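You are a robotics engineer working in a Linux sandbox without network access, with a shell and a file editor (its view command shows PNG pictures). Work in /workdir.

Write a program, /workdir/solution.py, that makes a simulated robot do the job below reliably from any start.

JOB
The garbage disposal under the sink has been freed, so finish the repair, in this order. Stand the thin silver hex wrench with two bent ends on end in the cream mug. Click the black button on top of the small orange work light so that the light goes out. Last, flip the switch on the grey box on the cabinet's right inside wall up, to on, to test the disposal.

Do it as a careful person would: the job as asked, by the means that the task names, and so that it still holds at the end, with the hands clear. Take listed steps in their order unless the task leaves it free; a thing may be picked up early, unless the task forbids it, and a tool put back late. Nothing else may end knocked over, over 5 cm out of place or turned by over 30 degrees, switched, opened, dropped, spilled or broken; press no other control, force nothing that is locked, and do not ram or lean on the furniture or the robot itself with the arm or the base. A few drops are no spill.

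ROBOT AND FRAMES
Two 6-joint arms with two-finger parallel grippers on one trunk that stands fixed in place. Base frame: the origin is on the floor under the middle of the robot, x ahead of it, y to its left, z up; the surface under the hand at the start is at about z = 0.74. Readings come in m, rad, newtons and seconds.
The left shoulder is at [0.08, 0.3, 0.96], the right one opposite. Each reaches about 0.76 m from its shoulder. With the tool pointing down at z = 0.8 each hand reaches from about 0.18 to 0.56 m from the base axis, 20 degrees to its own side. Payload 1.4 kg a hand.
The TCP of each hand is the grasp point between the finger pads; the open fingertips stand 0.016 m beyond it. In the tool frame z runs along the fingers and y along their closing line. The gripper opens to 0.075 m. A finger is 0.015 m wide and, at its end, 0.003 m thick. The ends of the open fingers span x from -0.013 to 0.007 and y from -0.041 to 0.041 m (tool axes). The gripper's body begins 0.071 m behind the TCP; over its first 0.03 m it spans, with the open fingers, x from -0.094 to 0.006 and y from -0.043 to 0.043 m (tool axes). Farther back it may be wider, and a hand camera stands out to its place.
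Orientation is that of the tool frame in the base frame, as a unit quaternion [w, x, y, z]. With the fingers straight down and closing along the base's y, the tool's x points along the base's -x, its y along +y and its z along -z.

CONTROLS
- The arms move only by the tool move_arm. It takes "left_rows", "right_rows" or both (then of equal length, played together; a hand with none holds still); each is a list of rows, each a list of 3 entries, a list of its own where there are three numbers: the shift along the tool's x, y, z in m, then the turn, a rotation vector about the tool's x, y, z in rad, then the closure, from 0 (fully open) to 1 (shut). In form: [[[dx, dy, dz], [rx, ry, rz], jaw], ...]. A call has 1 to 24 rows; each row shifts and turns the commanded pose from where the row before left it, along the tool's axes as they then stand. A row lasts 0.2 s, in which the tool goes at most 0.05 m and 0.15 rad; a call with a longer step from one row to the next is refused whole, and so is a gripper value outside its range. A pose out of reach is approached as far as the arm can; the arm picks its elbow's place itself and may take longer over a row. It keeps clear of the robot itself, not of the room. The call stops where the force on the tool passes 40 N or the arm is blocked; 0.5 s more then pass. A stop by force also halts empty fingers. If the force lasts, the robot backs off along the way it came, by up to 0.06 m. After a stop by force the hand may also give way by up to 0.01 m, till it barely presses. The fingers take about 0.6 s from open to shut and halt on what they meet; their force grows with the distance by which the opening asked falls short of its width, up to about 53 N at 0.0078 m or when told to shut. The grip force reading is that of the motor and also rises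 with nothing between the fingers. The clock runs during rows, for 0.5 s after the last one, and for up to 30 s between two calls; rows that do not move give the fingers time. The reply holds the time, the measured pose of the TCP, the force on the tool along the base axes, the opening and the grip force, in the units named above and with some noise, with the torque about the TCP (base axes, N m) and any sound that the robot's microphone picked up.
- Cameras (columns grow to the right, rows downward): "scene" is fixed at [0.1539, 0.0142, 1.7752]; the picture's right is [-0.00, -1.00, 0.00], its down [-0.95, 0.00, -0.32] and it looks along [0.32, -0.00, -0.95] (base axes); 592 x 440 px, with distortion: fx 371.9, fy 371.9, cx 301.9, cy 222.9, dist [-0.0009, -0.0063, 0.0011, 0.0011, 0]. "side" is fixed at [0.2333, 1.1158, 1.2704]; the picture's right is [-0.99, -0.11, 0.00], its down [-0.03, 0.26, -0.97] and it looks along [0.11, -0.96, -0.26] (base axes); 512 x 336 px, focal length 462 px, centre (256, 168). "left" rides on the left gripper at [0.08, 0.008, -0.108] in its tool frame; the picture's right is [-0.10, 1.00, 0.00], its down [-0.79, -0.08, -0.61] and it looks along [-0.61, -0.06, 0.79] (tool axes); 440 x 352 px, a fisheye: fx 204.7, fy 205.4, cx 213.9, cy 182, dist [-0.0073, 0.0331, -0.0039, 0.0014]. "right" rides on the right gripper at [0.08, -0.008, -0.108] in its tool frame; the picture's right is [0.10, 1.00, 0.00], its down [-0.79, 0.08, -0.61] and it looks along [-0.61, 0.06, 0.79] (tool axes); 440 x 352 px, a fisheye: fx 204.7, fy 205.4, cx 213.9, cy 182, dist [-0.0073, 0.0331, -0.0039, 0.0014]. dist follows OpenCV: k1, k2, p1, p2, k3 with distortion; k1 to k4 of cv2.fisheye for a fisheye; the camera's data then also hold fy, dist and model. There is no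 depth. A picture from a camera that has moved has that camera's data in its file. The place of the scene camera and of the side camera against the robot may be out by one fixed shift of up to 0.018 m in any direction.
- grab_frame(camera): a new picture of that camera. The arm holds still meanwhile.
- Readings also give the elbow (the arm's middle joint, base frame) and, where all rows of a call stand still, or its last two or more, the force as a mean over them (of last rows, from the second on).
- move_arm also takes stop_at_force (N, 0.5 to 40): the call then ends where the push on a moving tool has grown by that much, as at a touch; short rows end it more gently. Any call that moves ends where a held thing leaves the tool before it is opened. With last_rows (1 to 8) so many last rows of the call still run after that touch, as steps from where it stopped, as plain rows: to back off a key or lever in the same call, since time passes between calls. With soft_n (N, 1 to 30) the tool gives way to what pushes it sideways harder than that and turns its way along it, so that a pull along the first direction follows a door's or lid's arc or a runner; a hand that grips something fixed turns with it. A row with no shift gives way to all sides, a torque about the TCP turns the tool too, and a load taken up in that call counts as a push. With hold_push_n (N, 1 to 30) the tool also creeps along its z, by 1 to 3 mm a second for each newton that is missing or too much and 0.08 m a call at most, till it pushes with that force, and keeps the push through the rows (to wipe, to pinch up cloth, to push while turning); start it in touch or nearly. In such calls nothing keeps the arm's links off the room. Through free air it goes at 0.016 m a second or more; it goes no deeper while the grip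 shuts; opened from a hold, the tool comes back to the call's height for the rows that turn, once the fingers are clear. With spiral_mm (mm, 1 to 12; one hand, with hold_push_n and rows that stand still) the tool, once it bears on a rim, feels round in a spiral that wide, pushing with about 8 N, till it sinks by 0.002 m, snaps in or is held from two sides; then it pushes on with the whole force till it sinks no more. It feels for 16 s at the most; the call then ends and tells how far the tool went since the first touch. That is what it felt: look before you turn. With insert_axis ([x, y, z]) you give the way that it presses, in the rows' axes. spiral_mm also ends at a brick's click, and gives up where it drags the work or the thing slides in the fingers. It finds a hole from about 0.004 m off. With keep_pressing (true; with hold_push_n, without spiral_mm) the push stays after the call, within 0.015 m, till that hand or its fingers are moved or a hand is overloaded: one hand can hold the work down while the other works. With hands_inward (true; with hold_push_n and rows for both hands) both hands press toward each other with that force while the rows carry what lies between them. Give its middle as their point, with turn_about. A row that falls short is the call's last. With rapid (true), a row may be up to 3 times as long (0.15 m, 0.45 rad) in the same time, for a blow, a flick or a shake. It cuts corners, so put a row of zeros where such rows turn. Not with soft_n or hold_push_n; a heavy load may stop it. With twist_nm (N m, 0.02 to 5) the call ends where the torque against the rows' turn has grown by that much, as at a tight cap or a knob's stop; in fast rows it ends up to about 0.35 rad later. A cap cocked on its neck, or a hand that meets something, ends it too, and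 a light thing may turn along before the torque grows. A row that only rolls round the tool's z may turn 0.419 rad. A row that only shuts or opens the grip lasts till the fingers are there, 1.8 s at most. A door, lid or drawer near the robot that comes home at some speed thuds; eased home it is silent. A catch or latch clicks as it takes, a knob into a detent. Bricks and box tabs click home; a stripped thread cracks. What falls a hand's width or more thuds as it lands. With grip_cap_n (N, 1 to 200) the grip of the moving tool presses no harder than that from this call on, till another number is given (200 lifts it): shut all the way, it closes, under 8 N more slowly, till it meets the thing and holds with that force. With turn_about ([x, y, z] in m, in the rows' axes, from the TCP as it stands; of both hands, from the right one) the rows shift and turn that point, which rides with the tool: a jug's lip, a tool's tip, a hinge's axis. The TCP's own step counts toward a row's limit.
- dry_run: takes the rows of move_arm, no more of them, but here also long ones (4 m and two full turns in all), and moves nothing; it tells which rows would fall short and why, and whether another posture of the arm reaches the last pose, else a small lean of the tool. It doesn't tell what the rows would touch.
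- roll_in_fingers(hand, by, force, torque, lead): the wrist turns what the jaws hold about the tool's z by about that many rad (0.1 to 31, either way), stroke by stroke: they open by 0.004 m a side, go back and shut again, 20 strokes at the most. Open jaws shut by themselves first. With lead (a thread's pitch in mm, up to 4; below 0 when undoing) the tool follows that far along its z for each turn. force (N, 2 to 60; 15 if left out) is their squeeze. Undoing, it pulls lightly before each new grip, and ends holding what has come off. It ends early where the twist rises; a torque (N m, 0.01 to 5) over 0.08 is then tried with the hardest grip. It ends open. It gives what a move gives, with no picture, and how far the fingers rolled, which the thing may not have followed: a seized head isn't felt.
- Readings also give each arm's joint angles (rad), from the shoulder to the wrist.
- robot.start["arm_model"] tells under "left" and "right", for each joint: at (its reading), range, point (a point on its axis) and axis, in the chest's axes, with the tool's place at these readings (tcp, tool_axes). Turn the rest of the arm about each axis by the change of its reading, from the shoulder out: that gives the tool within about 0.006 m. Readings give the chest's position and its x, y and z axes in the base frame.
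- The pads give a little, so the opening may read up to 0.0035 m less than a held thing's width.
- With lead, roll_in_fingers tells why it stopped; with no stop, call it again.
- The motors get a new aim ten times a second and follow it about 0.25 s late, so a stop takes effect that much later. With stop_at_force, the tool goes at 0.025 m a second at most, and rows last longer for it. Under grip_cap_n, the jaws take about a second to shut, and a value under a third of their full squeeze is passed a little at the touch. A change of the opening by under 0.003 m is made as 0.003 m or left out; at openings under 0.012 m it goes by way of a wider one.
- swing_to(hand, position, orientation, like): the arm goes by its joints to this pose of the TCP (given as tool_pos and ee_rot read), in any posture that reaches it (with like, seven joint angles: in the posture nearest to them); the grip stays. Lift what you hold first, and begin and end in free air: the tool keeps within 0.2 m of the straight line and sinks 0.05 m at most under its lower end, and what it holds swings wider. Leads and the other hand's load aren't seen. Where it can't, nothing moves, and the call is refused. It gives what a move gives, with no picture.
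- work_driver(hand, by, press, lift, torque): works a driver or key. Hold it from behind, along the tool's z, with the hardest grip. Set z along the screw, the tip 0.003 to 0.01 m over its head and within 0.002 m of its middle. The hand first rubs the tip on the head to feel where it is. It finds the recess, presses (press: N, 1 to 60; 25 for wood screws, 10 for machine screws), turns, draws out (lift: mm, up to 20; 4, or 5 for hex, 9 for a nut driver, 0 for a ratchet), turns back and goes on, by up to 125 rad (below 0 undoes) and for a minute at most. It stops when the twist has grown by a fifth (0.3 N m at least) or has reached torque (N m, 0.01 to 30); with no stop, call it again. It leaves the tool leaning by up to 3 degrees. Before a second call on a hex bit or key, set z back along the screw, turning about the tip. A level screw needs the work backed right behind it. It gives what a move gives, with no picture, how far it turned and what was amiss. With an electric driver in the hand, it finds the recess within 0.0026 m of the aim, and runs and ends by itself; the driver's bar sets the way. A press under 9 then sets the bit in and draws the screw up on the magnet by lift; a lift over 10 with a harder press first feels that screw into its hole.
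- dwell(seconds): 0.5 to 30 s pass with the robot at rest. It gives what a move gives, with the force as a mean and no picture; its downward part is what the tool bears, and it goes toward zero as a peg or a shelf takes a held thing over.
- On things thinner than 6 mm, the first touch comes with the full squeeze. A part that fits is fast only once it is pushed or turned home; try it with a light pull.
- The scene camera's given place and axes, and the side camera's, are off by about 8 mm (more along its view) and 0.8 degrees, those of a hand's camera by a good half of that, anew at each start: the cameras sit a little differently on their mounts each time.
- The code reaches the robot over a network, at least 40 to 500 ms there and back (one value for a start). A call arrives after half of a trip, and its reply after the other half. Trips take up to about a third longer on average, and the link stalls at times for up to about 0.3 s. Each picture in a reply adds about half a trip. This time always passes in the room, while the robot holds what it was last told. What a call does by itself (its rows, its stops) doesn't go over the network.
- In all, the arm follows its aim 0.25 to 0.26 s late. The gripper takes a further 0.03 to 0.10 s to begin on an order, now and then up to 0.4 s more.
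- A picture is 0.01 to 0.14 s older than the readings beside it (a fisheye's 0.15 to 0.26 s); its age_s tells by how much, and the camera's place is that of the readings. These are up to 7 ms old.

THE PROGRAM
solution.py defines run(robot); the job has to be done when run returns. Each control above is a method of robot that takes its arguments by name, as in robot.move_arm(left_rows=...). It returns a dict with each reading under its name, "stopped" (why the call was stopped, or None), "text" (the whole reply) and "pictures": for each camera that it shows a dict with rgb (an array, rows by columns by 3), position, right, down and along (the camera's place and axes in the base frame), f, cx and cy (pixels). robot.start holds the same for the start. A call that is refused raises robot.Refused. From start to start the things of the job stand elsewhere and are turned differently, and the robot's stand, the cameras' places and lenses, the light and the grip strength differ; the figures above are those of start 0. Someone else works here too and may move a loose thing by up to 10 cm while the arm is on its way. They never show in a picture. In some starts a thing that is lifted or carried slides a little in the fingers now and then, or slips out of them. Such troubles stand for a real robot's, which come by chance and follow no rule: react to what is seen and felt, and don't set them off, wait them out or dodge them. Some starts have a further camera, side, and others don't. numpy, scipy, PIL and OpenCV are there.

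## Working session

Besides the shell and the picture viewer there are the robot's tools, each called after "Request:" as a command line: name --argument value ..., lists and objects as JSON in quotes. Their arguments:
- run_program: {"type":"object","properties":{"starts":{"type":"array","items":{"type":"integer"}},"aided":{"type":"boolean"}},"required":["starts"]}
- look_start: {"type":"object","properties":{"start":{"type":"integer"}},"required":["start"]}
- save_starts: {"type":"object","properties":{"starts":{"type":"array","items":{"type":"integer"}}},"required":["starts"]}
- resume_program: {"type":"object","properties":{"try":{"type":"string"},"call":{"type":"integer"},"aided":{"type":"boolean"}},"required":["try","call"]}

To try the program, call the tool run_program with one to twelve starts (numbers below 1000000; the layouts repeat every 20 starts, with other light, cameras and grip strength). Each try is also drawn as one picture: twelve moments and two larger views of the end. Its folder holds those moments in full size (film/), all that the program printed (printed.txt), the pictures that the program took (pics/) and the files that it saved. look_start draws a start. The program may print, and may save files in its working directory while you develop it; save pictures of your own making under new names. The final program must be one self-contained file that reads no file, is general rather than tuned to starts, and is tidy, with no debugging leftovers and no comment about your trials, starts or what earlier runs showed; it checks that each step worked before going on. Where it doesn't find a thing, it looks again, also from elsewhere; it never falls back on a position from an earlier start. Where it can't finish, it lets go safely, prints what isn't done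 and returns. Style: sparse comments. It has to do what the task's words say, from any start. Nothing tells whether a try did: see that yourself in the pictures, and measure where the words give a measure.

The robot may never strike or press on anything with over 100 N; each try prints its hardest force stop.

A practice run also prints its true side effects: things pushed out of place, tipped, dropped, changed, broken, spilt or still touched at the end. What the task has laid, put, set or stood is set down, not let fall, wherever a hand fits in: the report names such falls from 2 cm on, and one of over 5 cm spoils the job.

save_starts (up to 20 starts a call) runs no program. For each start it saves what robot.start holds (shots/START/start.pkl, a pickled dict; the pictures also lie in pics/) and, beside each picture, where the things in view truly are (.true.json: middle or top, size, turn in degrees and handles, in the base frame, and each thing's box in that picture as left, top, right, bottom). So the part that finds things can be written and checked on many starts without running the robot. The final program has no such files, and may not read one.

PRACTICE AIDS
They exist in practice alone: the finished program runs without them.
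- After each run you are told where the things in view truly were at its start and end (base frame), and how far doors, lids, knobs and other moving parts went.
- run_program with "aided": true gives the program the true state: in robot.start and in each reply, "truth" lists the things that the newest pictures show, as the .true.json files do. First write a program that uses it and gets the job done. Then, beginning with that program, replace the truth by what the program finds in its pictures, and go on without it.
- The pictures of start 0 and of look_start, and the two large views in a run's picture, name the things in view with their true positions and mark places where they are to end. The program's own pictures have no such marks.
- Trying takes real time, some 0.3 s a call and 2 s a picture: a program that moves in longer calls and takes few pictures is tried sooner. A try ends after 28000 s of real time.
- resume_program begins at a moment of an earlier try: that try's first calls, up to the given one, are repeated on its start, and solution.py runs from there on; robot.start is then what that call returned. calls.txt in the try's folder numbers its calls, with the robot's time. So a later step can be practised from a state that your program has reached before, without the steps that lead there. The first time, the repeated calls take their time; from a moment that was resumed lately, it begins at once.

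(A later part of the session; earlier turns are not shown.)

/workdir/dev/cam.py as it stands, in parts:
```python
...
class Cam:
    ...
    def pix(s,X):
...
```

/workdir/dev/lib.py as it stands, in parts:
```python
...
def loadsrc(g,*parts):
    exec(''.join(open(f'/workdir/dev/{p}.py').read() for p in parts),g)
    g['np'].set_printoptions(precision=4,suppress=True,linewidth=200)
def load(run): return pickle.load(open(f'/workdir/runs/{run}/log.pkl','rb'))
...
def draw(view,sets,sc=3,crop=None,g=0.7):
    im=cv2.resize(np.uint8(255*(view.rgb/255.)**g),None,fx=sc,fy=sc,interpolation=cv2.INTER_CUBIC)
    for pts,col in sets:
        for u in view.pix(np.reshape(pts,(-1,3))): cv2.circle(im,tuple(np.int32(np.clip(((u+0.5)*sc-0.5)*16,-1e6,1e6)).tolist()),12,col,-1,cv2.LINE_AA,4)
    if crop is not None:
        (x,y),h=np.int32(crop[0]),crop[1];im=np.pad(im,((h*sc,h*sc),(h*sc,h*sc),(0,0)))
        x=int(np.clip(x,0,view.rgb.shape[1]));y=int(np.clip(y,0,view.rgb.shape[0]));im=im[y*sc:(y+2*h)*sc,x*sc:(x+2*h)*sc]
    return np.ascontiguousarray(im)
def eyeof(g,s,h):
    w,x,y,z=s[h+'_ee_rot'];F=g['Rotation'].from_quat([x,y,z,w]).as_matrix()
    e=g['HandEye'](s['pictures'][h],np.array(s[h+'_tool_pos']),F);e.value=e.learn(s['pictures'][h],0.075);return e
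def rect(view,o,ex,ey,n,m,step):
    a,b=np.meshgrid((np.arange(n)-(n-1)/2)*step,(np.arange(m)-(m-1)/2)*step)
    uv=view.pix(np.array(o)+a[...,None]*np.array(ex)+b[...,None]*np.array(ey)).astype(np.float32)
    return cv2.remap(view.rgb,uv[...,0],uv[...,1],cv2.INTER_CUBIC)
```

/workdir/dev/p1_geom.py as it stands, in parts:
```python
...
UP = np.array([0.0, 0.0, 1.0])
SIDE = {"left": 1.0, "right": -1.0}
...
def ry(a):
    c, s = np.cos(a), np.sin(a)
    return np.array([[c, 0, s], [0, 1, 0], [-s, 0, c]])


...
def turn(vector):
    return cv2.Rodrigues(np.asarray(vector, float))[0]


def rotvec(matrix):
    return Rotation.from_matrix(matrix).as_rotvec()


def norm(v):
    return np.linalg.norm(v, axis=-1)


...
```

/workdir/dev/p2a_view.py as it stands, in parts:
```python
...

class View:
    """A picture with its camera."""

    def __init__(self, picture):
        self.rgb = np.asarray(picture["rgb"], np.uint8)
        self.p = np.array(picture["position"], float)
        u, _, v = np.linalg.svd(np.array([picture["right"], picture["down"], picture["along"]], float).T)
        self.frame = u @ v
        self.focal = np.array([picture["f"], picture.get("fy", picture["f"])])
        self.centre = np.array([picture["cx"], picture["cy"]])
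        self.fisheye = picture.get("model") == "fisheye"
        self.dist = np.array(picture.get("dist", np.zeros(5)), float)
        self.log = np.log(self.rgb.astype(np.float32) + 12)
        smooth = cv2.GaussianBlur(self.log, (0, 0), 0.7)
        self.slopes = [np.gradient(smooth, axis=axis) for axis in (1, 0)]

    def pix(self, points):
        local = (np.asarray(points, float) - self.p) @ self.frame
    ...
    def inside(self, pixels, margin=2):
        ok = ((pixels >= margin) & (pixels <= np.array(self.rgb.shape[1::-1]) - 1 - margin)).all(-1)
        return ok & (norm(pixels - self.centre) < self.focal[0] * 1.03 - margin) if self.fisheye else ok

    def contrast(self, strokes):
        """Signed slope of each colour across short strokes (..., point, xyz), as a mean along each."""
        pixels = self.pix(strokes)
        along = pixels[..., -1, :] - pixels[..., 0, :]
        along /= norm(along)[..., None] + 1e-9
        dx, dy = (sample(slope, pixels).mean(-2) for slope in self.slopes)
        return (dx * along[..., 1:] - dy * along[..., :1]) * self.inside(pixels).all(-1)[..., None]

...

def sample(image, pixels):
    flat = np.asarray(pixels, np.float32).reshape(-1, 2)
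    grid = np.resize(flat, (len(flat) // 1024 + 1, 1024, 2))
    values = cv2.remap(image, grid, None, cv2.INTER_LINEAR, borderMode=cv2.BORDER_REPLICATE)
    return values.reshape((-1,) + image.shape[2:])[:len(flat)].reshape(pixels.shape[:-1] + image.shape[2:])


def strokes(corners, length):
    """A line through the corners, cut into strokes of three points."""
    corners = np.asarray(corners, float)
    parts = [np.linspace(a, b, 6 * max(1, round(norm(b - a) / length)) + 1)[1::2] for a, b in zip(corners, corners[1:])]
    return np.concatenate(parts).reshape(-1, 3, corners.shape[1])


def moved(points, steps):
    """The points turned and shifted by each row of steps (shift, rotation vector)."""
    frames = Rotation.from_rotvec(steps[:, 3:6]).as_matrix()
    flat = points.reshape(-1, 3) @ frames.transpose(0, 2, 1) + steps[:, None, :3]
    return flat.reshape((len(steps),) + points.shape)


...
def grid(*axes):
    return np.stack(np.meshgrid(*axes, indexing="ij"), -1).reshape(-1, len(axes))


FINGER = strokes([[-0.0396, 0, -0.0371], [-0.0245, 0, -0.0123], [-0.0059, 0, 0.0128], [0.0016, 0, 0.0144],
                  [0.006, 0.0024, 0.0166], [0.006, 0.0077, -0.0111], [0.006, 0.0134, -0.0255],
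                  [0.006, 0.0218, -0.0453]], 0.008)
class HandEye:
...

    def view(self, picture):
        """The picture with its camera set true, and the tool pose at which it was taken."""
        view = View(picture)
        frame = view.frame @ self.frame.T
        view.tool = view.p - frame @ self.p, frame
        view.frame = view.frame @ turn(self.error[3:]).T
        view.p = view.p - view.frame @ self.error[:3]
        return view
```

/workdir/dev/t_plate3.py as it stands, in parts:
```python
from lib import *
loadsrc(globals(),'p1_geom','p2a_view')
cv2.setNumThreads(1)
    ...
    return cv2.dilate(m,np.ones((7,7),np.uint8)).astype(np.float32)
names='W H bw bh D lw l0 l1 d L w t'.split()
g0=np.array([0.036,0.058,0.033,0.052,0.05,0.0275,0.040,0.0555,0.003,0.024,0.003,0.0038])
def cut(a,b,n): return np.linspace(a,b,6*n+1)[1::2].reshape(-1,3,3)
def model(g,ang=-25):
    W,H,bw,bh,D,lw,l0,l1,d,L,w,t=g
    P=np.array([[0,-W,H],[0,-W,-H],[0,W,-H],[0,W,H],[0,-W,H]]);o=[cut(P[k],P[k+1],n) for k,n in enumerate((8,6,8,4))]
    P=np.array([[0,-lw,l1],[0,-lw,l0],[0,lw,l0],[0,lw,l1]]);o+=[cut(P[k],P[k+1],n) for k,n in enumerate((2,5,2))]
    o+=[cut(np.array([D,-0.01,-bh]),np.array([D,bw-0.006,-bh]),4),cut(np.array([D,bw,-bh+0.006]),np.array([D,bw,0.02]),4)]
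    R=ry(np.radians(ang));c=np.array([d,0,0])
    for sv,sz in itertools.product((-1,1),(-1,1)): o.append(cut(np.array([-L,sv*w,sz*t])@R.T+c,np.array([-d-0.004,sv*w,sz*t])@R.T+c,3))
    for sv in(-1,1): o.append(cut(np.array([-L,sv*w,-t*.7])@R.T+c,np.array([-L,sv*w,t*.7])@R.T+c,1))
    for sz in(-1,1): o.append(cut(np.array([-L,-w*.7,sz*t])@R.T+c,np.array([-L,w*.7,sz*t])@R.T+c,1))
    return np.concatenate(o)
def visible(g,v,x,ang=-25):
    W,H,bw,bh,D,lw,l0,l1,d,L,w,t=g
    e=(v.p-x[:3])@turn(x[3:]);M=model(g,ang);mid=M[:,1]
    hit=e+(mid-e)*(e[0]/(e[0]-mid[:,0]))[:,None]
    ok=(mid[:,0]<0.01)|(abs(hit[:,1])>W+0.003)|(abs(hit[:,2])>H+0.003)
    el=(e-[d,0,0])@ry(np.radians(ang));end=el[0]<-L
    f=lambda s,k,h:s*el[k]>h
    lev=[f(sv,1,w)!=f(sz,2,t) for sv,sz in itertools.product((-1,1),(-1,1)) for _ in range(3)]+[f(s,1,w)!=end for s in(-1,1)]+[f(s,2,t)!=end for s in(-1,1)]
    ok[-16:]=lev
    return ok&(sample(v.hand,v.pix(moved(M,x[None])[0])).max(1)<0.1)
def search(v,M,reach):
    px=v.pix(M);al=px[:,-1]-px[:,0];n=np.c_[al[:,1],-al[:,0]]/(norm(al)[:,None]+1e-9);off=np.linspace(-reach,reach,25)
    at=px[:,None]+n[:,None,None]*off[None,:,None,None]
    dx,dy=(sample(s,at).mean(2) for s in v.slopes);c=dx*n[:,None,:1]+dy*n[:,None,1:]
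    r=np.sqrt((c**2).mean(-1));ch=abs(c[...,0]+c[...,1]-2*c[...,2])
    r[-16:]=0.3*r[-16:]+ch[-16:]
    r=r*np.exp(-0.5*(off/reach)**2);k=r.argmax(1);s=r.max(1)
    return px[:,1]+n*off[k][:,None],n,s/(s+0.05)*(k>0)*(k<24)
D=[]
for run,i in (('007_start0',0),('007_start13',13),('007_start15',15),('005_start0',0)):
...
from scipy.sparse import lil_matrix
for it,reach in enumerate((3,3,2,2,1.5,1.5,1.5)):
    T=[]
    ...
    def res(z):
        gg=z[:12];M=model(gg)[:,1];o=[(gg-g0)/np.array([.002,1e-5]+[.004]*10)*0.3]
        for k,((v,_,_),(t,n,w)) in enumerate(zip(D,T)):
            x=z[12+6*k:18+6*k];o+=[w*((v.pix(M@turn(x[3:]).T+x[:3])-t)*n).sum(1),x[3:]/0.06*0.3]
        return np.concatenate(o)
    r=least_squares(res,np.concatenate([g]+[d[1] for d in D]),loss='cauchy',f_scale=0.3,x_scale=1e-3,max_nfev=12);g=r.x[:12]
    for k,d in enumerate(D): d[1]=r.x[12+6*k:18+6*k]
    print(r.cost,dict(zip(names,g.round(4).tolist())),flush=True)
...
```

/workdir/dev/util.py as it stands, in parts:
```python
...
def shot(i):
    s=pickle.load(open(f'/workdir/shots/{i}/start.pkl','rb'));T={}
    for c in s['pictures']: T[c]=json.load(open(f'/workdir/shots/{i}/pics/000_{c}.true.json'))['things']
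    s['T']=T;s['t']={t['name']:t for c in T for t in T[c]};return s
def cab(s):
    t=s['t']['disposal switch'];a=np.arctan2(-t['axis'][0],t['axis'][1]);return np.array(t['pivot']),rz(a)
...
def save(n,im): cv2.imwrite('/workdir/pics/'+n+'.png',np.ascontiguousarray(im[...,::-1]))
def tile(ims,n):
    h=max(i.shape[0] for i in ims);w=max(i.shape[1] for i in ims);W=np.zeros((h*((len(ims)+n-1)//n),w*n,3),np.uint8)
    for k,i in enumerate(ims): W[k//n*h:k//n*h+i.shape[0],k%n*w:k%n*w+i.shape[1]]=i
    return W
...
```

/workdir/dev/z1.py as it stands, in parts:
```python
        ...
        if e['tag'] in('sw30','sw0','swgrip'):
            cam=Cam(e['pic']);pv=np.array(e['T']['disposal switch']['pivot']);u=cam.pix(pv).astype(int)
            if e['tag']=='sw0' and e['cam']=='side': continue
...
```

View /workdir/pics/o.png

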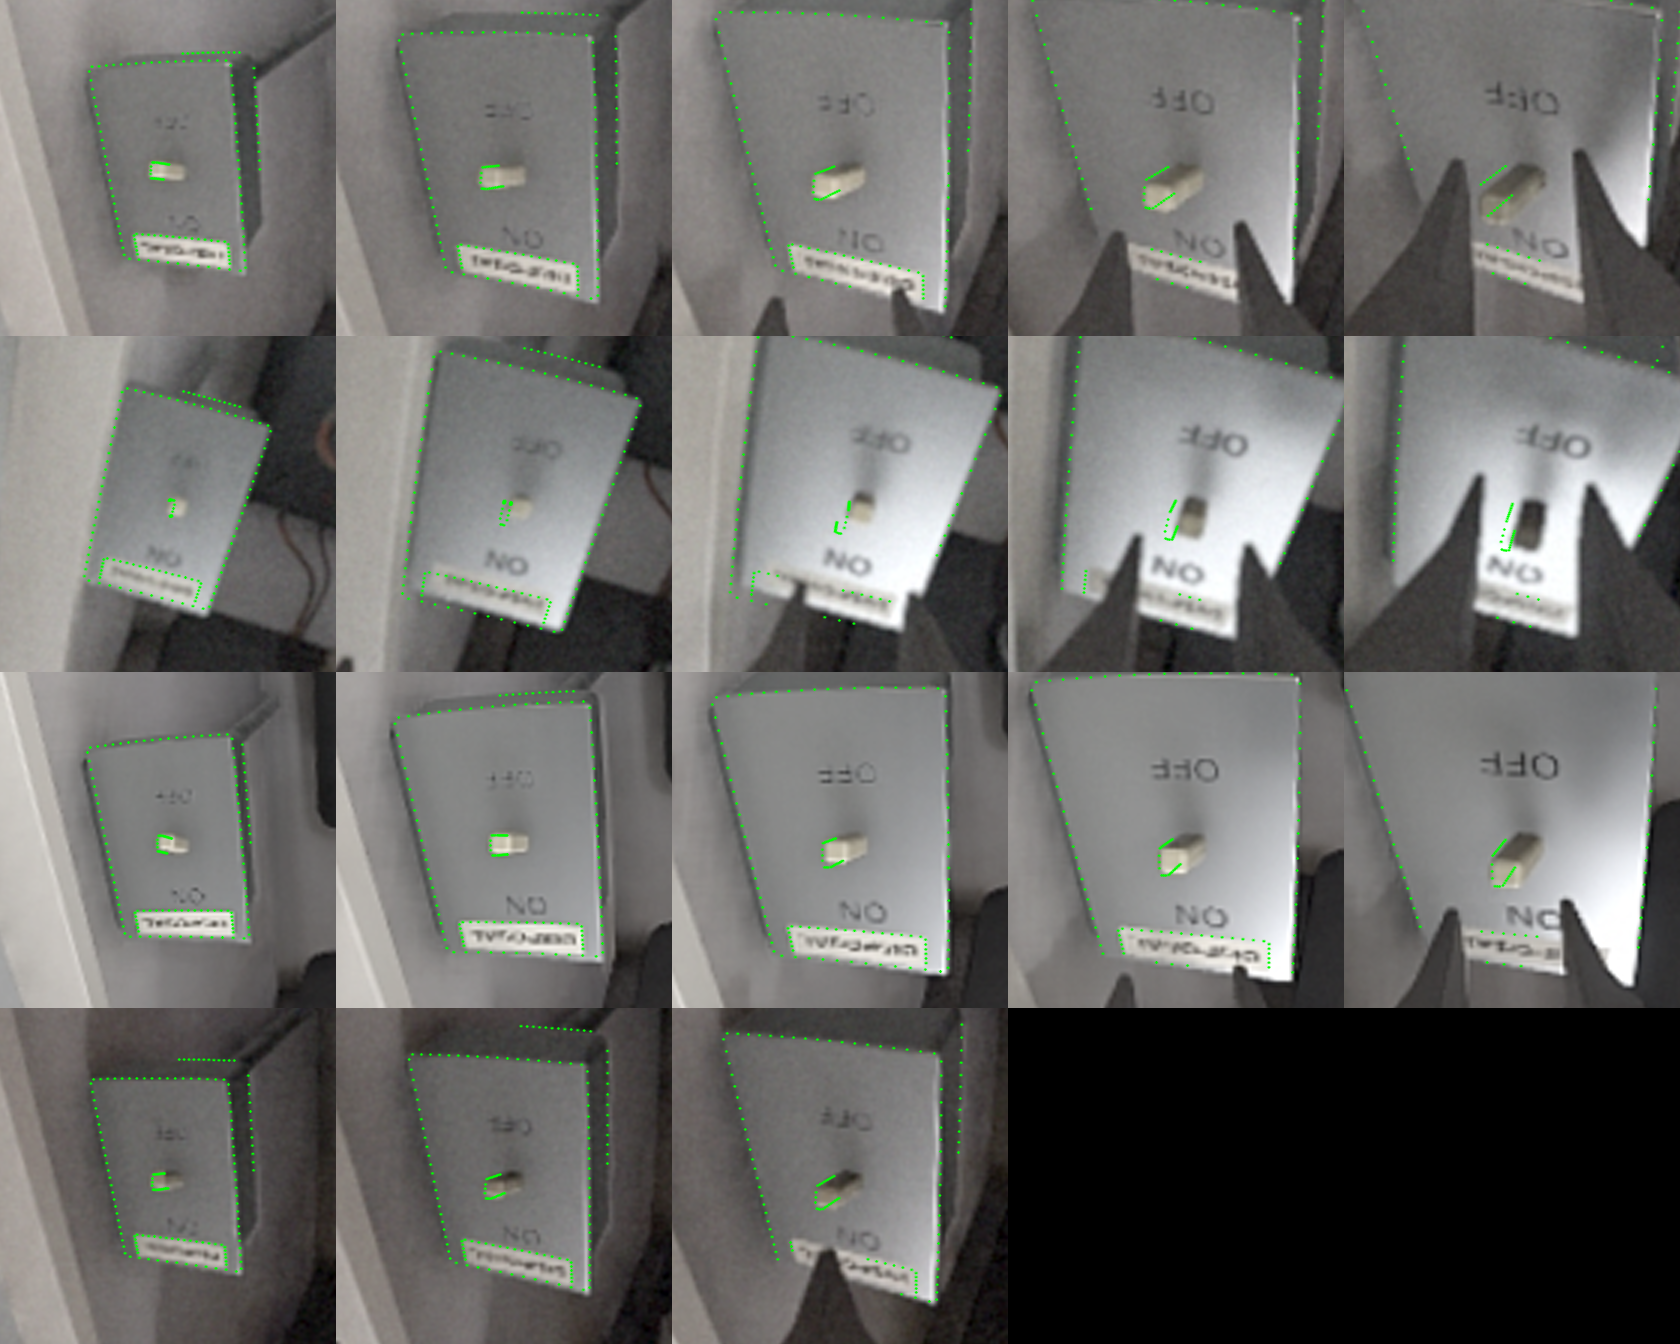

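```bash
cd /workdir/dev; export OMP_NUM_THREADS=1 OPENBLAS_NUM_THREADS=1; python - <<'E'
s=open('t_plate3.py').read()
s=s.replace("names='W H bw bh D lw l0 l1 d L w t'.split()","names='W H bw bh D lw l0 l1 d L w t v0 z0'.split()")
s=s.replace("0.003,0.024,0.003,0.0038])","0.003,0.024,0.003,0.0038,0.0045,0])")
s=s.replace("W,H,bw,bh,D,lw,l0,l1,d,L,w,t=g","W,H,bw,bh,D,lw,l0,l1,d,L,w,t,v0,z0=g")
s=s.replace("c=np.array([d,0,0])","c=np.array([d,v0,z0])").replace("el=(e-[d,0,0])","el=(e-[d,v0,z0])")
s=s.replace("    r[-16:]=0.3*r[-16:]+ch[-16:]\n","""    r[-16:]=0.3*r[-16:]+ch[-16:]
    inw=np.sign(((v.pix(M[:26].mean((0,1)))-px[:,1])*n).sum(1))
    r[:22]=np.maximum(c.mean(-1)*inw[:,None],0)[:22];r[35:43]=np.maximum(-c.mean(-1)*inw[:,None],0)[35:43]
""")
s=s.replace("z[:12]","z[:14]").replace("[.004]*10","[.004]*12").replace("z[12+6*k:18+6*k]","z[14+6*k:20+6*k]").replace("r.x[:12]","r.x[:14]").replace("r.x[12+6*k:18+6*k]","r.x[14+6*k:20+6*k]")
s=s.replace("(3,3,2,2,1.5,1.5,1.5)","(5,5,4,3,3,2,2,2)")
open('t_plate3.py','w').write(s)
E
time python t_plate3.py
```

```text
24.253415195071604 {'W': 0.0367, 'H': 0.058, 'bw': 0.0332, 'bh': 0.0522, 'D': 0.0468, 'lw': 0.0282, 'l0': 0.0408, 'l1': 0.0556, 'd': 0.0009, 'L': 0.0263, 'w': 0.0032, 't': 0.0035, 'v0': 0.0047, 'z0': -0.0006}
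20.135825159698026 {'W': 0.0378, 'H': 0.058, 'bw': 0.0325, 'bh': 0.053, 'D': 0.0471, 'lw': 0.0288, 'l0': 0.041, 'l1': 0.0553, 'd': 0.0006, 'L': 0.0259, 'w': 0.0033, 't': 0.0035, 'v0': 0.0053, 'z0': 0.0002}
17.14362462098832 {'W': 0.0381, 'H': 0.058, 'bw': 0.0327, 'bh': 0.0534, 'D': 0.0462, 'lw': 0.029, 'l0': 0.0412, 'l1': 0.0555, 'd': 0.0004, 'L': 0.026, 'w': 0.0033, 't': 0.0035, 'v0': 0.0055, 'z0': 0.0002}
14.45400391014018 {'W': 0.0381, 'H': 0.058, 'bw': 0.0328, 'bh': 0.0536, 'D': 0.0456, 'lw': 0.029, 'l0': 0.0411, 'l1': 0.0554, 'd': 0.0005, 'L': 0.0259, 'w': 0.0033, 't': 0.0035, 'v0': 0.0054, 'z0': 0.0004}
14.185080652810194 {'W': 0.0381, 'H': 0.058, 'bw': 0.0327, 'bh': 0.0534, 'D': 0.0459, 'lw': 0.0289, 'l0': 0.0412, 'l1': 0.0555, 'd': 0.0005, 'L': 0.0258, 'w': 0.0033, 't': 0.0035, 'v0': 0.0054, 'z0': 0.0003}
10.118043323202702 {'W': 0.0381, 'H': 0.058, 'bw': 0.0327, 'bh': 0.0533, 'D': 0.0462, 'lw': 0.029, 'l0': 0.0412, 'l1': 0.0555, 'd': 0.0005, 'L': 0.0258, 'w': 0.0033, 't': 0.0035, 'v0': 0.0053, 'z0': 0.0004}
10.022251706421782 {'W': 0.0382, 'H': 0.058, 'bw': 0.0328, 'bh': 0.0535, 'D': 0.0458, 'lw': 0.029, 'l0': 0.0412, 'l1': 0.0555, 'd': 0.0004, 'L': 0.0257, 'w': 0.0033, 't': 0.0035, 'v0': 0.0053, 'z0': 0.0005}
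10.021278702126523 {'W': 0.0381, 'H': 0.058, 'bw': 0.0328, 'bh': 0.0535, 'D': 0.0457, 'lw': 0.029, 'l0': 0.0412, 'l1': 0.0555, 'd': 0.0004, 'L': 0.0258, 'w': 0.0033, 't': 0.0035, 'v0': 0.0053, 'z0': 0.0004}
007_start0sw180 [ 0.0143 -0.0186  0.0256 -0.0265 -0.043   0.013 ]
007_start0sw100 [ 0.0093 -0.0098  0.0242 -0.0223 -0.0276  0.0242]
007_start0sw60 [ 0.0046 -0.0086  0.023  -0.021  -0.0296  0.0274]
007_start0sw30 [ 0.0012 -0.0082  0.022  -0.022  -0.0433  0.0283]
007_start0sw0 [-0.0008 -0.0079  0.0203 -0.023  -0.0449  0.028 ]
007_start13sw180 [ 0.0173 -0.002   0.0374  0.0953 -0.1574  0.097 ]
007_start13sw100 [ 0.0102 -0.0092  0.0342  0.077  -0.1286  0.088 ]
007_start13sw60 [ 0.0044 -0.0108  0.0323  0.073  -0.1308  0.0384]
007_start13sw30 [ 0.0013 -0.012   0.03    0.0765 -0.1017  0.0457]
007_start13sw0 [ 0.0021 -0.0123  0.0296  0.0778 -0.0979  0.0464]
007_start15sw180 [ 0.0304 -0.0198  0.0002 -0.007   0.0338  0.0012]
007_start15sw100 [ 0.0226 -0.0152  0.0009 -0.0099  0.0234  0.0046]
007_start15sw60 [ 0.0194 -0.011   0.0027 -0.018   0.0189  0.0064]
007_start15sw30 [ 0.0166 -0.0101  0.004  -0.0201  0.012  -0.0014]
007_start15sw0 [ 0.0141 -0.009   0.0058 -0.0217 -0.0066 -0.0214]
005_start0sw180 [ 0.0135 -0.0146  0.0306 -0.0209 -0.028   0.0112]
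005_start0sw110 [ 0.009  -0.0095  0.027  -0.015  -0.0284  0.0222]
005_start0sw60 [ 0.0033 -0.0076  0.0258 -0.0304 -0.0529  0.0222]
real	0m51.128s
user	0m36.817s
sys	0m14.214s
```

View /workdir/pics/o.png

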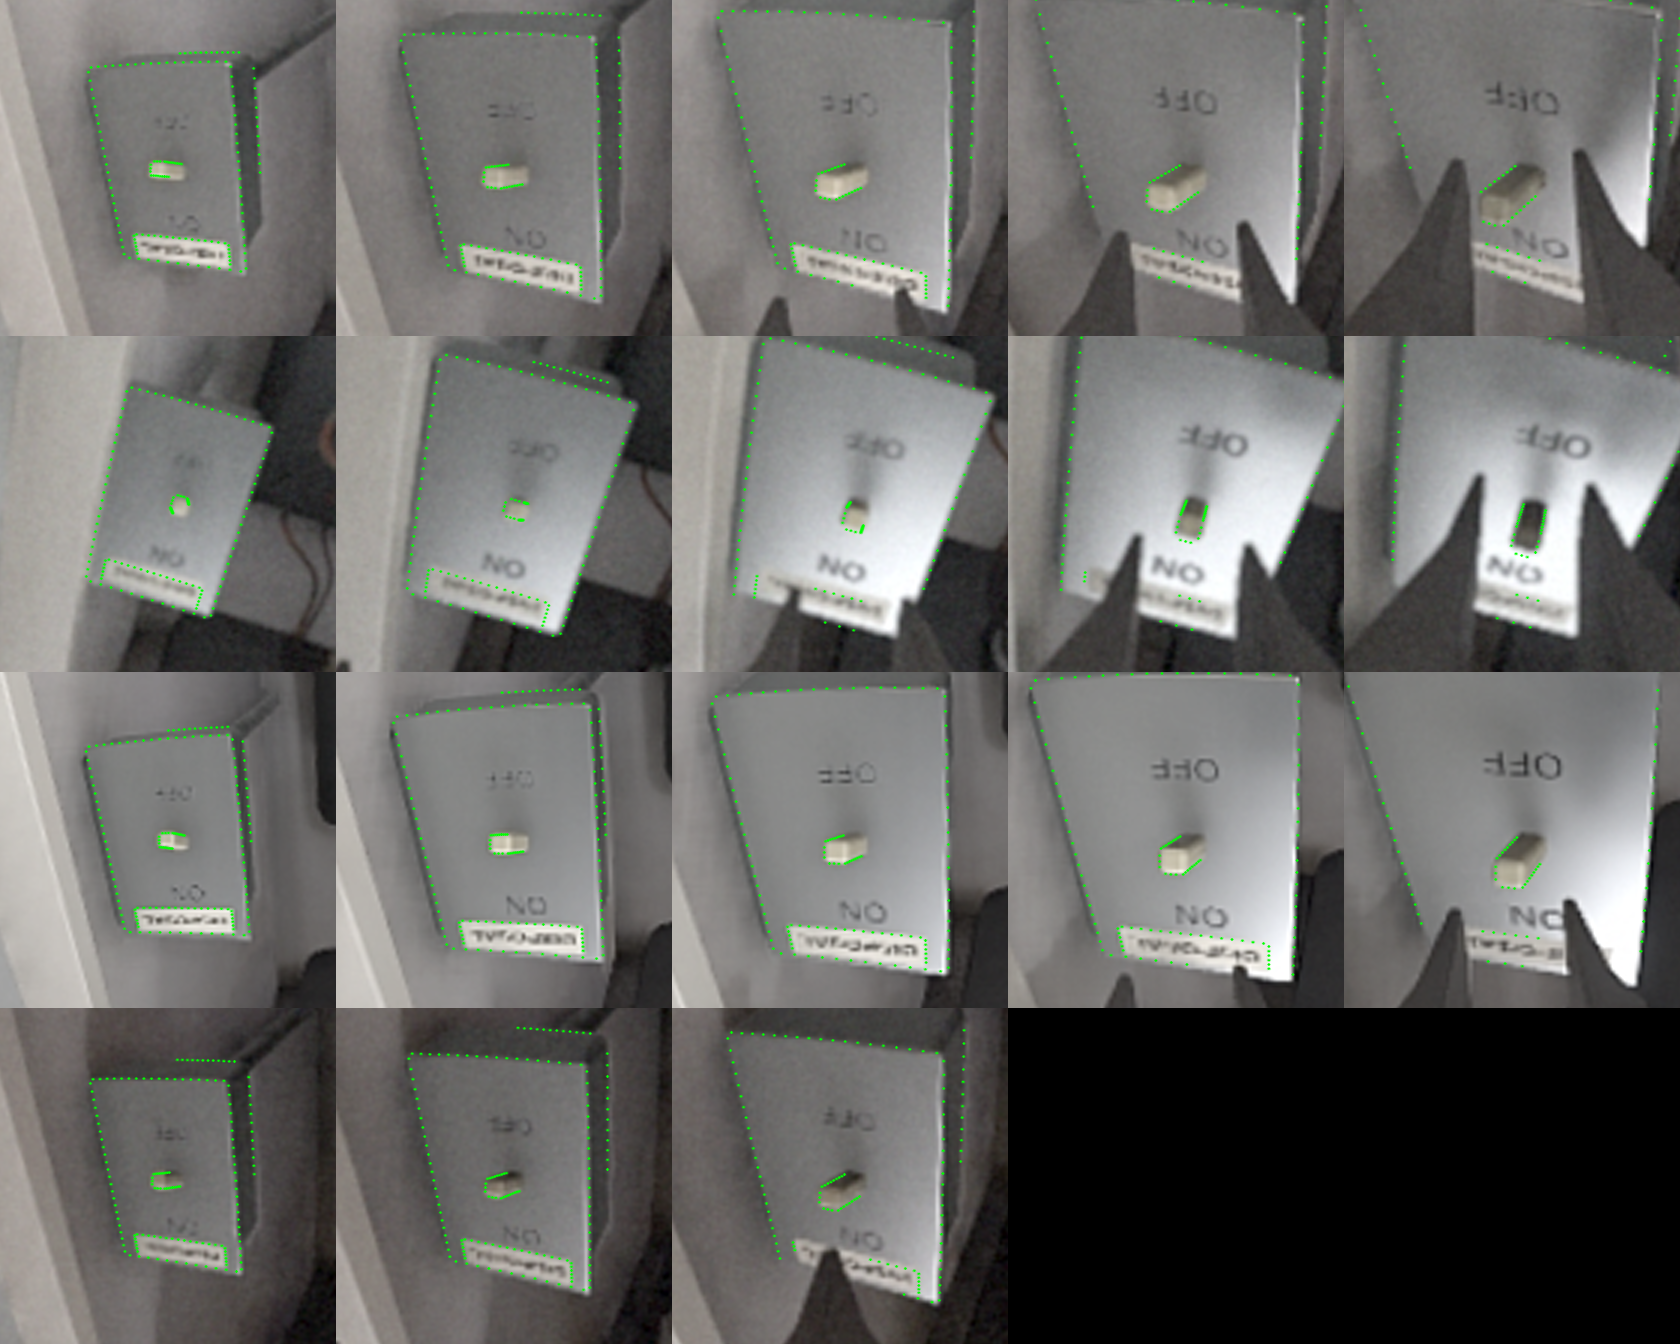

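```bash
cd /workdir/dev; export OMP_NUM_THREADS=1 OPENBLAS_NUM_THREADS=1; cat > z4.py <<'E'
from lib import *
loadsrc(globals(),'p1_geom','p2a_view')
ims=[]
for i in range(60):
    s=shot(i);pv,ax=cab(s);v=View(s['pictures']['side'])
    e=(v.p-pv)@ax
    if not any(t['name']=='disposal switch' for t in s['T']['side']) or -e[0]/norm(e)<0.35: continue
    t=[t for t in s['T']['side'] if t['name']=='disposal switch'][0];b=t['box']
    v.centre=v.centre+np.array([(b[0]+b[2])/2-.5,(b[1]+b[3])/2-.5])-v.pix(np.array(t['centre']))
    im=np.uint8(255*(rect(v,pv,-ax[:,1],-ax[:,2],240,320,0.0005)/255.)**0.7)
    for z in(-.058,-.053,.053,.058): cv2.line(im,(0,int(160-z/.0005)),(25,int(160-z/.0005)),(255,0,0))
    for y in(-.04,-.03,.03,.04): cv2.line(im,(int(120-y/.0005),0),(int(120-y/.0005),25),(255,0,0))
    cv2.putText(im,str(i),(5,315),0,.5,(255,255,0));ims.append(im);print(i,e,b,v.focal)
save('o',tile(ims[:21],7))
E
python z4.py | head -8
```

```text
Traceback (most recent call last):
  File "/workdir/dev/z4.py", line 8, in <module>
    t=[t for t in s['T']['side'] if t['name']=='disposal switch'][0];b=t['box']
                                                                       ~^^^^^^^
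KeyError: 'box'
```

View /workdir/pics/o.png

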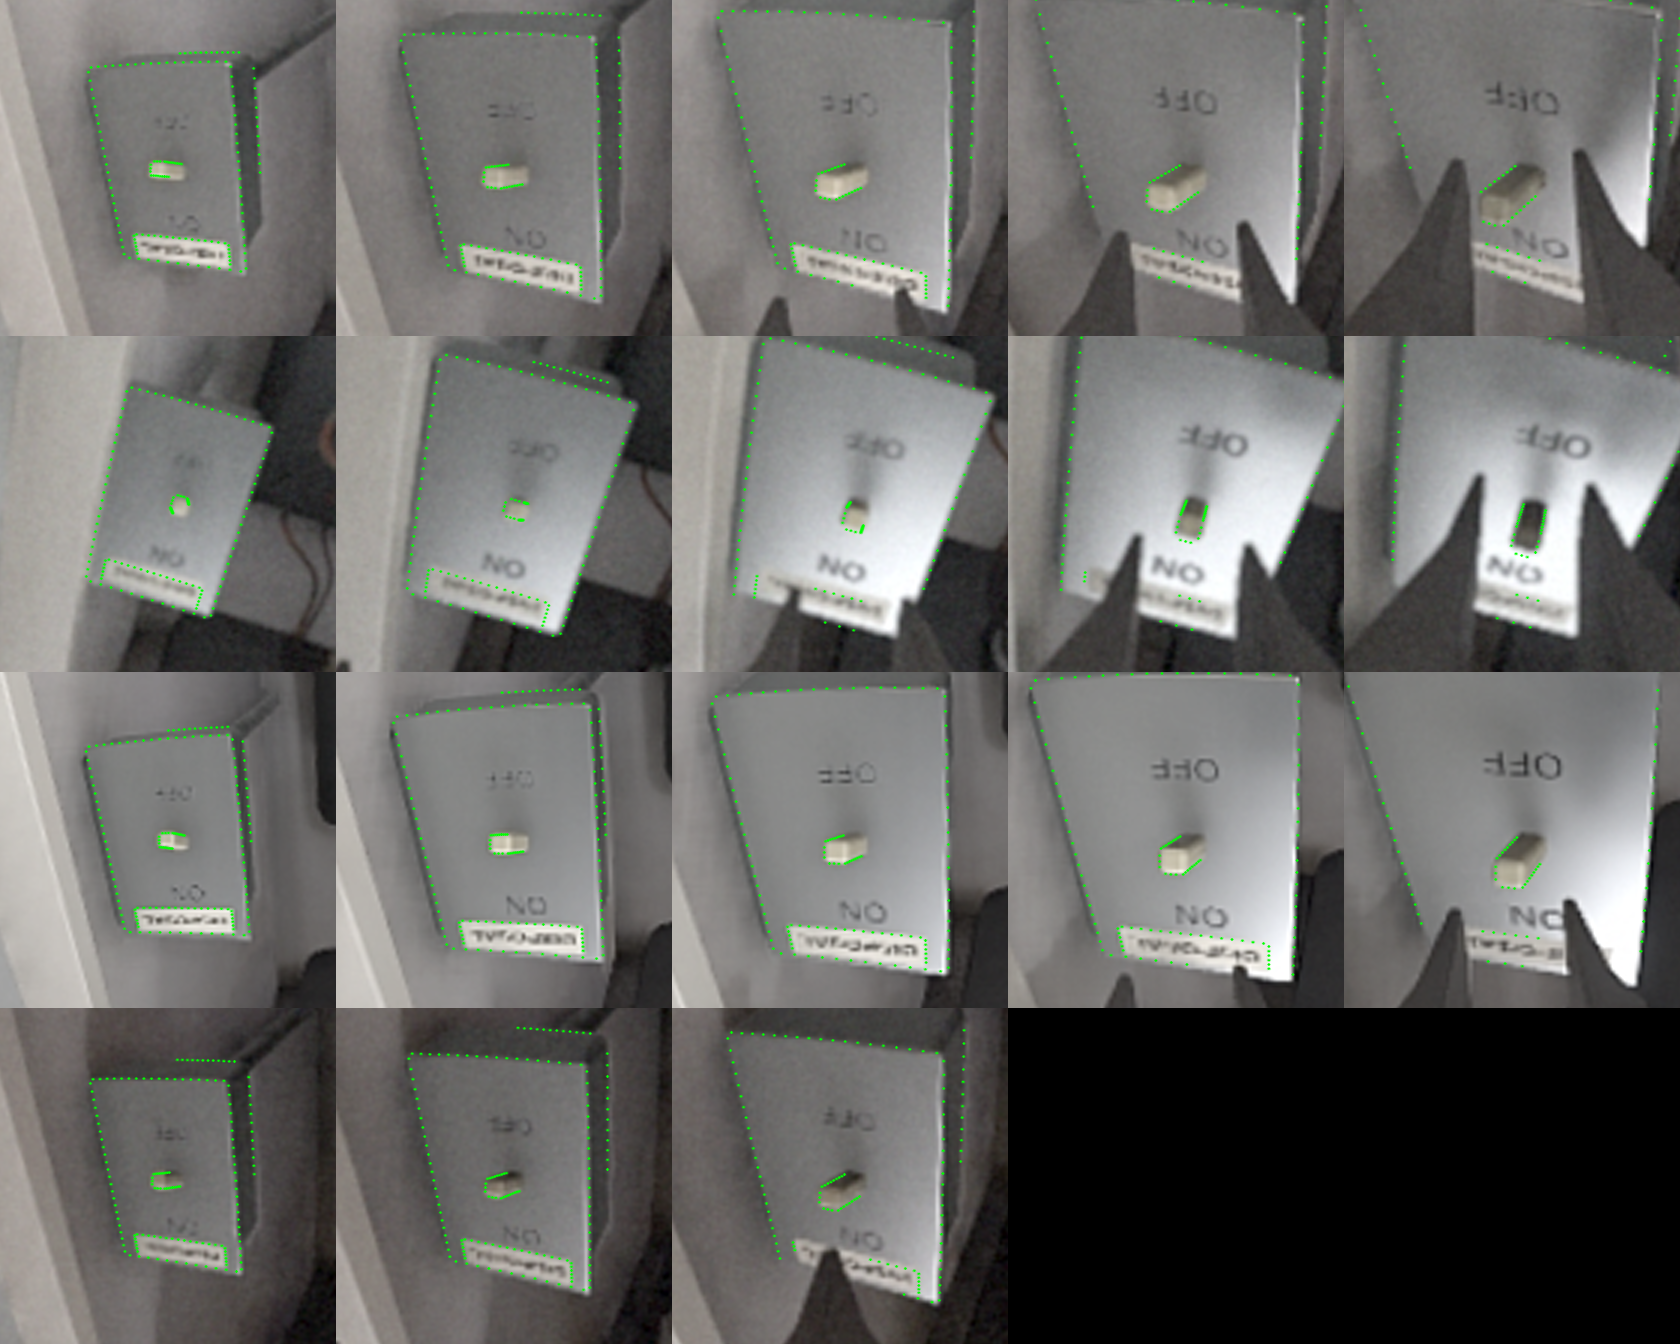

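```bash
cd /workdir/dev; export OMP_NUM_THREADS=1 OPENBLAS_NUM_THREADS=1; sed -i "s/\[0\];b=t\['box'\]/[0];b=t.get('box')\n    if not b: continue/" z4.py; python z4.py > z4.txt && head -5 z4.txt
```

```text
3 [-0.5753  0.8844  0.236 ] [81, 125, 92, 132] [428.8 428.8]
16 [-0.3664  0.9122  0.1442] [36, 138, 48, 145] [412.4 412.4]
17 [-0.8996  0.634   0.122 ] [61, 101, 70, 108] [461.6 461.6]
30 [-0.4086  0.8595  0.1794] [53, 137, 65, 144] [409.4 409.4]
50 [-0.5875  0.8349  0.1786] [87, 125, 97, 132] [407. 407.]
```

View /workdir/pics/o.png

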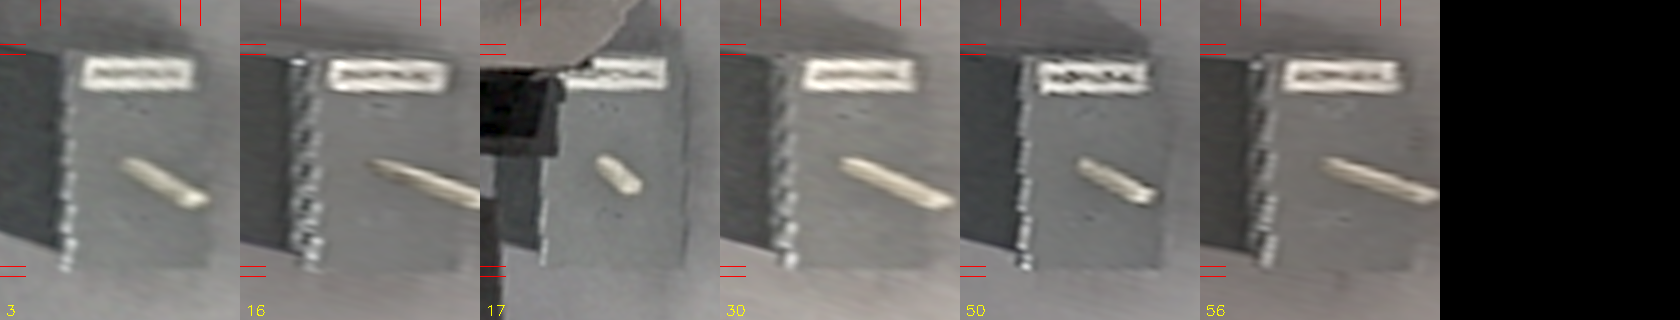

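```bash
cd /workdir/dev; export OMP_NUM_THREADS=1 OPENBLAS_NUM_THREADS=1; python - <<'E'
s=open('p2a_view.py').read()
a=s.index("    def contrast(self, strokes):");b=s.index("def sample(")
s=s[:a]+'''    def clear(self, points):
        """Whether these points show in the picture, beside the hand's own fingers."""
        pixels = self.pix(points)
        return self.inside(pixels, 3) & (sample(self.hidden, pixels) < 0.1)

    def contrast(self, pixels, kind):
        """How strong an edge of the given kind runs along each stroke of pixels (..., point, xy)."""
        across = normals(pixels)
        dx, dy = (sample(slope, pixels).mean(-2) for slope in self.slopes)
        slope = dx * across[..., :1] + dy * across[..., 1:]
        value = kind[..., 0] * np.sqrt((slope ** 2).mean(-1)) + np.maximum((slope * kind[..., 1:]).sum(-1), 0)
        return value * self.inside(pixels).all(-1)

    def edginess(self, outline, kind=ANY_EDGE, half=0.05):
        """From 0 to 1 for each stroke of an outline in the room: how clearly it lies on an edge."""
        value = self.contrast(self.pix(outline), kind)
        return value / (value + half)

    def snap(self, place, kind, start, prior, spread, reaches=(4, 2.5, 1.5)):
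        """The parameters that lay the strokes place(parameters) on the edges next to them."""
        x = np.array(start, float)
        for reach in reaches:
            pixels = self.pix(place(x))
            across, offsets = normals(pixels), np.linspace(-reach, reach, 25)[:, None]
            value = self.contrast(pixels + (offsets[..., None] * across)[:, :, None], kind) * np.exp(-0.5 * (offsets / reach) ** 2)
            best, top = value.argmax(0), value.max(0)
            found, weight = pixels[:, 1] + offsets[best] * across, top / (top + 0.05) * (best % 24 > 0)

            def misses(x):
                return np.r_[weight * ((self.pix(place(x)[:, 1]) - found) * across).sum(1), 0.3 * (x - prior) / spread]
            x = least_squares(misses, x, loss="soft_l1", f_scale=0.25, x_scale=spread, max_nfev=25).x
        return x


def normals(pixels):
    along = pixels[..., -1, :] - pixels[..., 0, :]
    return along[..., ::-1] * [-1, 1] / (norm(along)[..., None] + 1e-9)


'''+s[b:]
s=s.replace('''class View:''','''# Kinds of edge: the weight of any contrast, then of red, green and blue rising toward the inside of an outline.
ANY_EDGE = np.array([1.0, 0, 0, 0])
BRIGHTER = np.array([0, 1.0, 1.0, 1.0]) / 3
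DARKER = -BRIGHTER
YELLOWER = np.array([0.4, 0.8, 0.8, -1.6])


class View:''',1)
s=s.replace("for axis in (1, 0)]\n","for axis in (1, 0)]\n        self.hidden = np.zeros(self.rgb.shape[:2], np.float32)\n",1)
s=s.replace("def moved(",'''def silhouette(view, corners, length):
    """Strokes round a convex body as this camera sees it, with the inside toward their normals."""
    order = cv2.convexHull(np.float32(view.pix(corners)), returnPoints=False)[:, 0]
    return strokes(corners[np.r_[order, order[0]]], length)


def moved(''',1)
s=s.replace("def view(self, picture):","def view(self, picture, opening):")
s=s.replace('''        view.p = view.p - view.frame @ self.error[:3]
''','''        view.p = view.p - view.frame @ self.error[:3]
        finger = np.vstack([FINGER.reshape(-1, 3), [[0.006, 0.024, -0.06], [0.006, 0.02, -0.1], [-0.04, 0, -0.1]]])
        shapes = [(finger + [0, opening / 2, 0]) * [1, side, 1] for side in (-1, 1)]
        shapes.append(np.array([[0.006, y, -0.055] for y in np.linspace(-0.06, 0.06, 7)] + [[0.006, 0.06, -0.15], [0.006, -0.06, -0.15]]))
        for shape in shapes:
            cv2.fillPoly(view.hidden, [np.int32(view.pix(shape @ frame.T + view.tool[0]))], 1)
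        view.hidden = cv2.dilate(view.hidden, np.ones((5, 5), np.uint8))
''')
open('p2a_view.py','w').write(s)
E
cat > p2b_switch.py <<'E'


# ---------------------------------------------------------------- the switch

# About the lever's pivot: x into the cabinet, y to the left, z up.
PLATE = grid([0], [-0.040, 0.030], [-0.054, 0.054])
LABEL = grid([0], [-0.0318, 0.0218], [0.038, 0.0514])
BOX = grid([0.002, 0.0423], [-0.0353, 0.0253], [-0.0495, 0.0495])
LEVER = grid([-0.024, 0], [-0.003, 0.003], [-0.0033, 0.0033])
OFF, ON = np.radians(-25), np.radians(25)


def switch_outline(view, pivot, axes, angle):
    """The switch's edges that this camera can see (about the pivot), and their kinds."""
    eye = (view.p - pivot) @ axes

    def around(corners, length):
        return (silhouette(view, corners @ axes.T + pivot, length) - pivot) @ axes

    plate, label, box = around(PLATE, 0.012), around(LABEL, 0.008), around(BOX, 0.012)
    middle = box[:, 1]
    through = eye + (middle - eye) * (eye[0] / (eye[0] - middle[:, 0]))[:, None]
    beside = ((through < PLATE[0] - 0.003) | (through > PLATE[-1] + 0.003))[:, 1:].any(1)
    parts = [(plate, BRIGHTER), (label[label[:, 1, 2] < 0.051], YELLOWER * [2, 1, 1, 1]),
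             (box[beside & (middle[:, 0] > 0.04) & (middle[:, 1] > -0.015)], DARKER)]
    if angle is not None:
        lever = around(LEVER @ ry(angle).T, 0.005)
        parts += [(lever[lever[:, 1, 0] < -0.003], YELLOWER)] * 2
    outline = np.concatenate([part for part, _ in parts])
    kind = np.concatenate([np.tile(kind, (len(part), 1)) for part, kind in parts])
    shown = view.clear(outline @ axes.T + pivot).all(1)
    return outline[shown], kind[shown]


def fit_switch(view, pivot, axes, doubt, angle=OFF):
    """Pivot, axes and score of the switch in a hand's picture, within doubt of where it is expected."""
    spread = np.r_[[doubt] * 3, [0.02 + 2 * doubt] * 3]
    outline, kind = switch_outline(view, pivot, axes, angle)
    if len(outline) < 15:
        return pivot, axes, 0.0
    sight = (pivot - view.p) / norm(pivot - view.p)
    side = np.cross(sight, UP) / norm(np.cross(sight, UP))
    across = np.arange(-doubt, doubt, 0.006 * norm(pivot - view.p) + 0.0005)
    turns = np.linspace(-1, 1, 3 + 2 * (doubt > 0.02)) * (0.02 + 2.5 * doubt)
    steps = grid(across, across, np.linspace(-doubt, doubt, 5), turns)
    steps = np.c_[steps[:, :3] @ [side, np.cross(sight, side), sight], steps[:, 3:] * sight]

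    def score(steps, outline, kind):
        return view.edginess(moved(outline @ axes.T, steps) + pivot, kind).mean(1) - 0.004 * ((steps / spread) ** 2).sum(1)

    values = np.concatenate([score(part, outline, kind) for part in np.array_split(steps, len(steps) // 2000 + 1)])
    fits = []
    for x in steps[np.argsort(-values)[[0, 1, 3, 8]]]:
        for reaches in ((4, 3), (2, 1.5)):
            outline, kind = switch_outline(view, pivot + x[:3], turn(x[3:]) @ axes, angle)
            if len(outline) < 15:
                break
            x = view.snap(lambda x: outline @ (turn(x[3:]) @ axes).T + pivot + x[:3], kind, x, 0, spread, reaches)
        else:
            fits.append((pivot + x[:3], turn(x[3:]) @ axes, score(x[None], outline, kind)[0]))
    return max(fits, key=lambda fit: fit[2], default=(pivot, axes, 0.0))
E
cat > t_plate4.py <<'E'
from lib import *
loadsrc(globals(),'p1_geom','p2a_view','p2b_switch')
ims=[]
for run,i in (('007_start0',0),('007_start13',13),('007_start15',15),('005_start0',0)):
    L=[e for e in load(run) if e['cam'] in SIDE and e['tag'] in('sw180','sw110','sw100','sw60','sw30','sw35','sw0')];s=shot(i);pv,ax=cab(s)
    eye=eyeof(globals(),s,L[0]['cam']);p,a=pv,ax
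    for k,e in enumerate(L):
        v=eye.view(e['pic'],e['last'][e['cam']+'_opening']);t0=time.time()
        p,a,val=fit_switch(v,p,a,0.04 if k==0 else 0.012);print(run,e['tag'],(p-pv)@ax,rotvec(ax.T@a),round(val,3),round(time.time()-t0,2))
        o,_=switch_outline(v,p,a,OFF);ims.append(draw(v,[(o@a.T+p,(0,255,0))],3,(v.pix(p),56)))
save('o',tile(ims,5))
E
python t_plate4.py
```

```text
007_start0 sw180 [-0.0061 -0.003   0.0159] [-0.0142 -0.0205  0.0064] 0.677 2.48
007_start0 sw100 [-0.0057  0.0025  0.0146] [-0.0185 -0.0229  0.0194] 0.689 0.35
007_start0 sw60 [-0.0068  0.0024  0.0135] [-0.0182 -0.0287  0.0197] 0.675 0.56
007_start0 sw30 [-0.0081  0.0019  0.0122] [-0.0181 -0.0347  0.0211] 0.667 0.48
007_start0 sw0 [-0.0075  0.0011  0.0116] [-0.0177 -0.0461  0.014 ] 0.63 0.43
007_start13 sw180 [-0.0092  0.0044  0.0254] [ 0.1009 -0.1004  0.0906] 0.546 2.1
007_start13 sw100 [-0.0076 -0.0029  0.0238] [ 0.0769 -0.1173  0.0945] 0.626 0.35
007_start13 sw60 [-0.0105 -0.0049  0.0205] [ 0.0753 -0.0938  0.0652] 0.663 0.35
007_start13 sw30 [-0.0104 -0.0061  0.0192] [ 0.0753 -0.0861  0.0501] 0.716 0.34
007_start13 sw0 [-0.0076 -0.0066  0.0187] [ 0.0819 -0.0822  0.0492] 0.719 0.36
007_start15 sw180 [ 0.0069 -0.0063 -0.0081] [-0.0028  0.0393 -0.0017] 0.717 2.3
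007_start15 sw100 [ 0.0056 -0.0042 -0.0071] [-0.0082  0.0298 -0.0084] 0.715 0.36
007_start15 sw60 [ 0.0053 -0.0012 -0.0057] [-0.0147  0.0213  0.002 ] 0.715 0.37
007_start15 sw30 [ 0.0046 -0.001  -0.0047] [-0.0182  0.0126  0.0016] 0.698 0.52
007_start15 sw0 [ 0.0042 -0.0005 -0.0036] [-0.0179  0.0043 -0.0146] 0.689 0.4
005_start0 sw180 [-0.008   0.0013  0.0174] [-0.0136 -0.0141  0.008 ] 0.698 2.82
005_start0 sw110 [-0.0066  0.0031  0.015 ] [-0.0138 -0.0246  0.019 ] 0.702 0.43
005_start0 sw60 [-0.008   0.003   0.0136] [-0.0176 -0.0315  0.0178] 0.699 0.43
005_start0 sw35 [-0.0092  0.0027  0.0122] [-0.0245 -0.0386  0.0094] 0.716 0.36
005_start0 sw0 [-0.0101  0.0013  0.0106] [-0.0157 -0.0123  0.0218] 0.728 0.39
```

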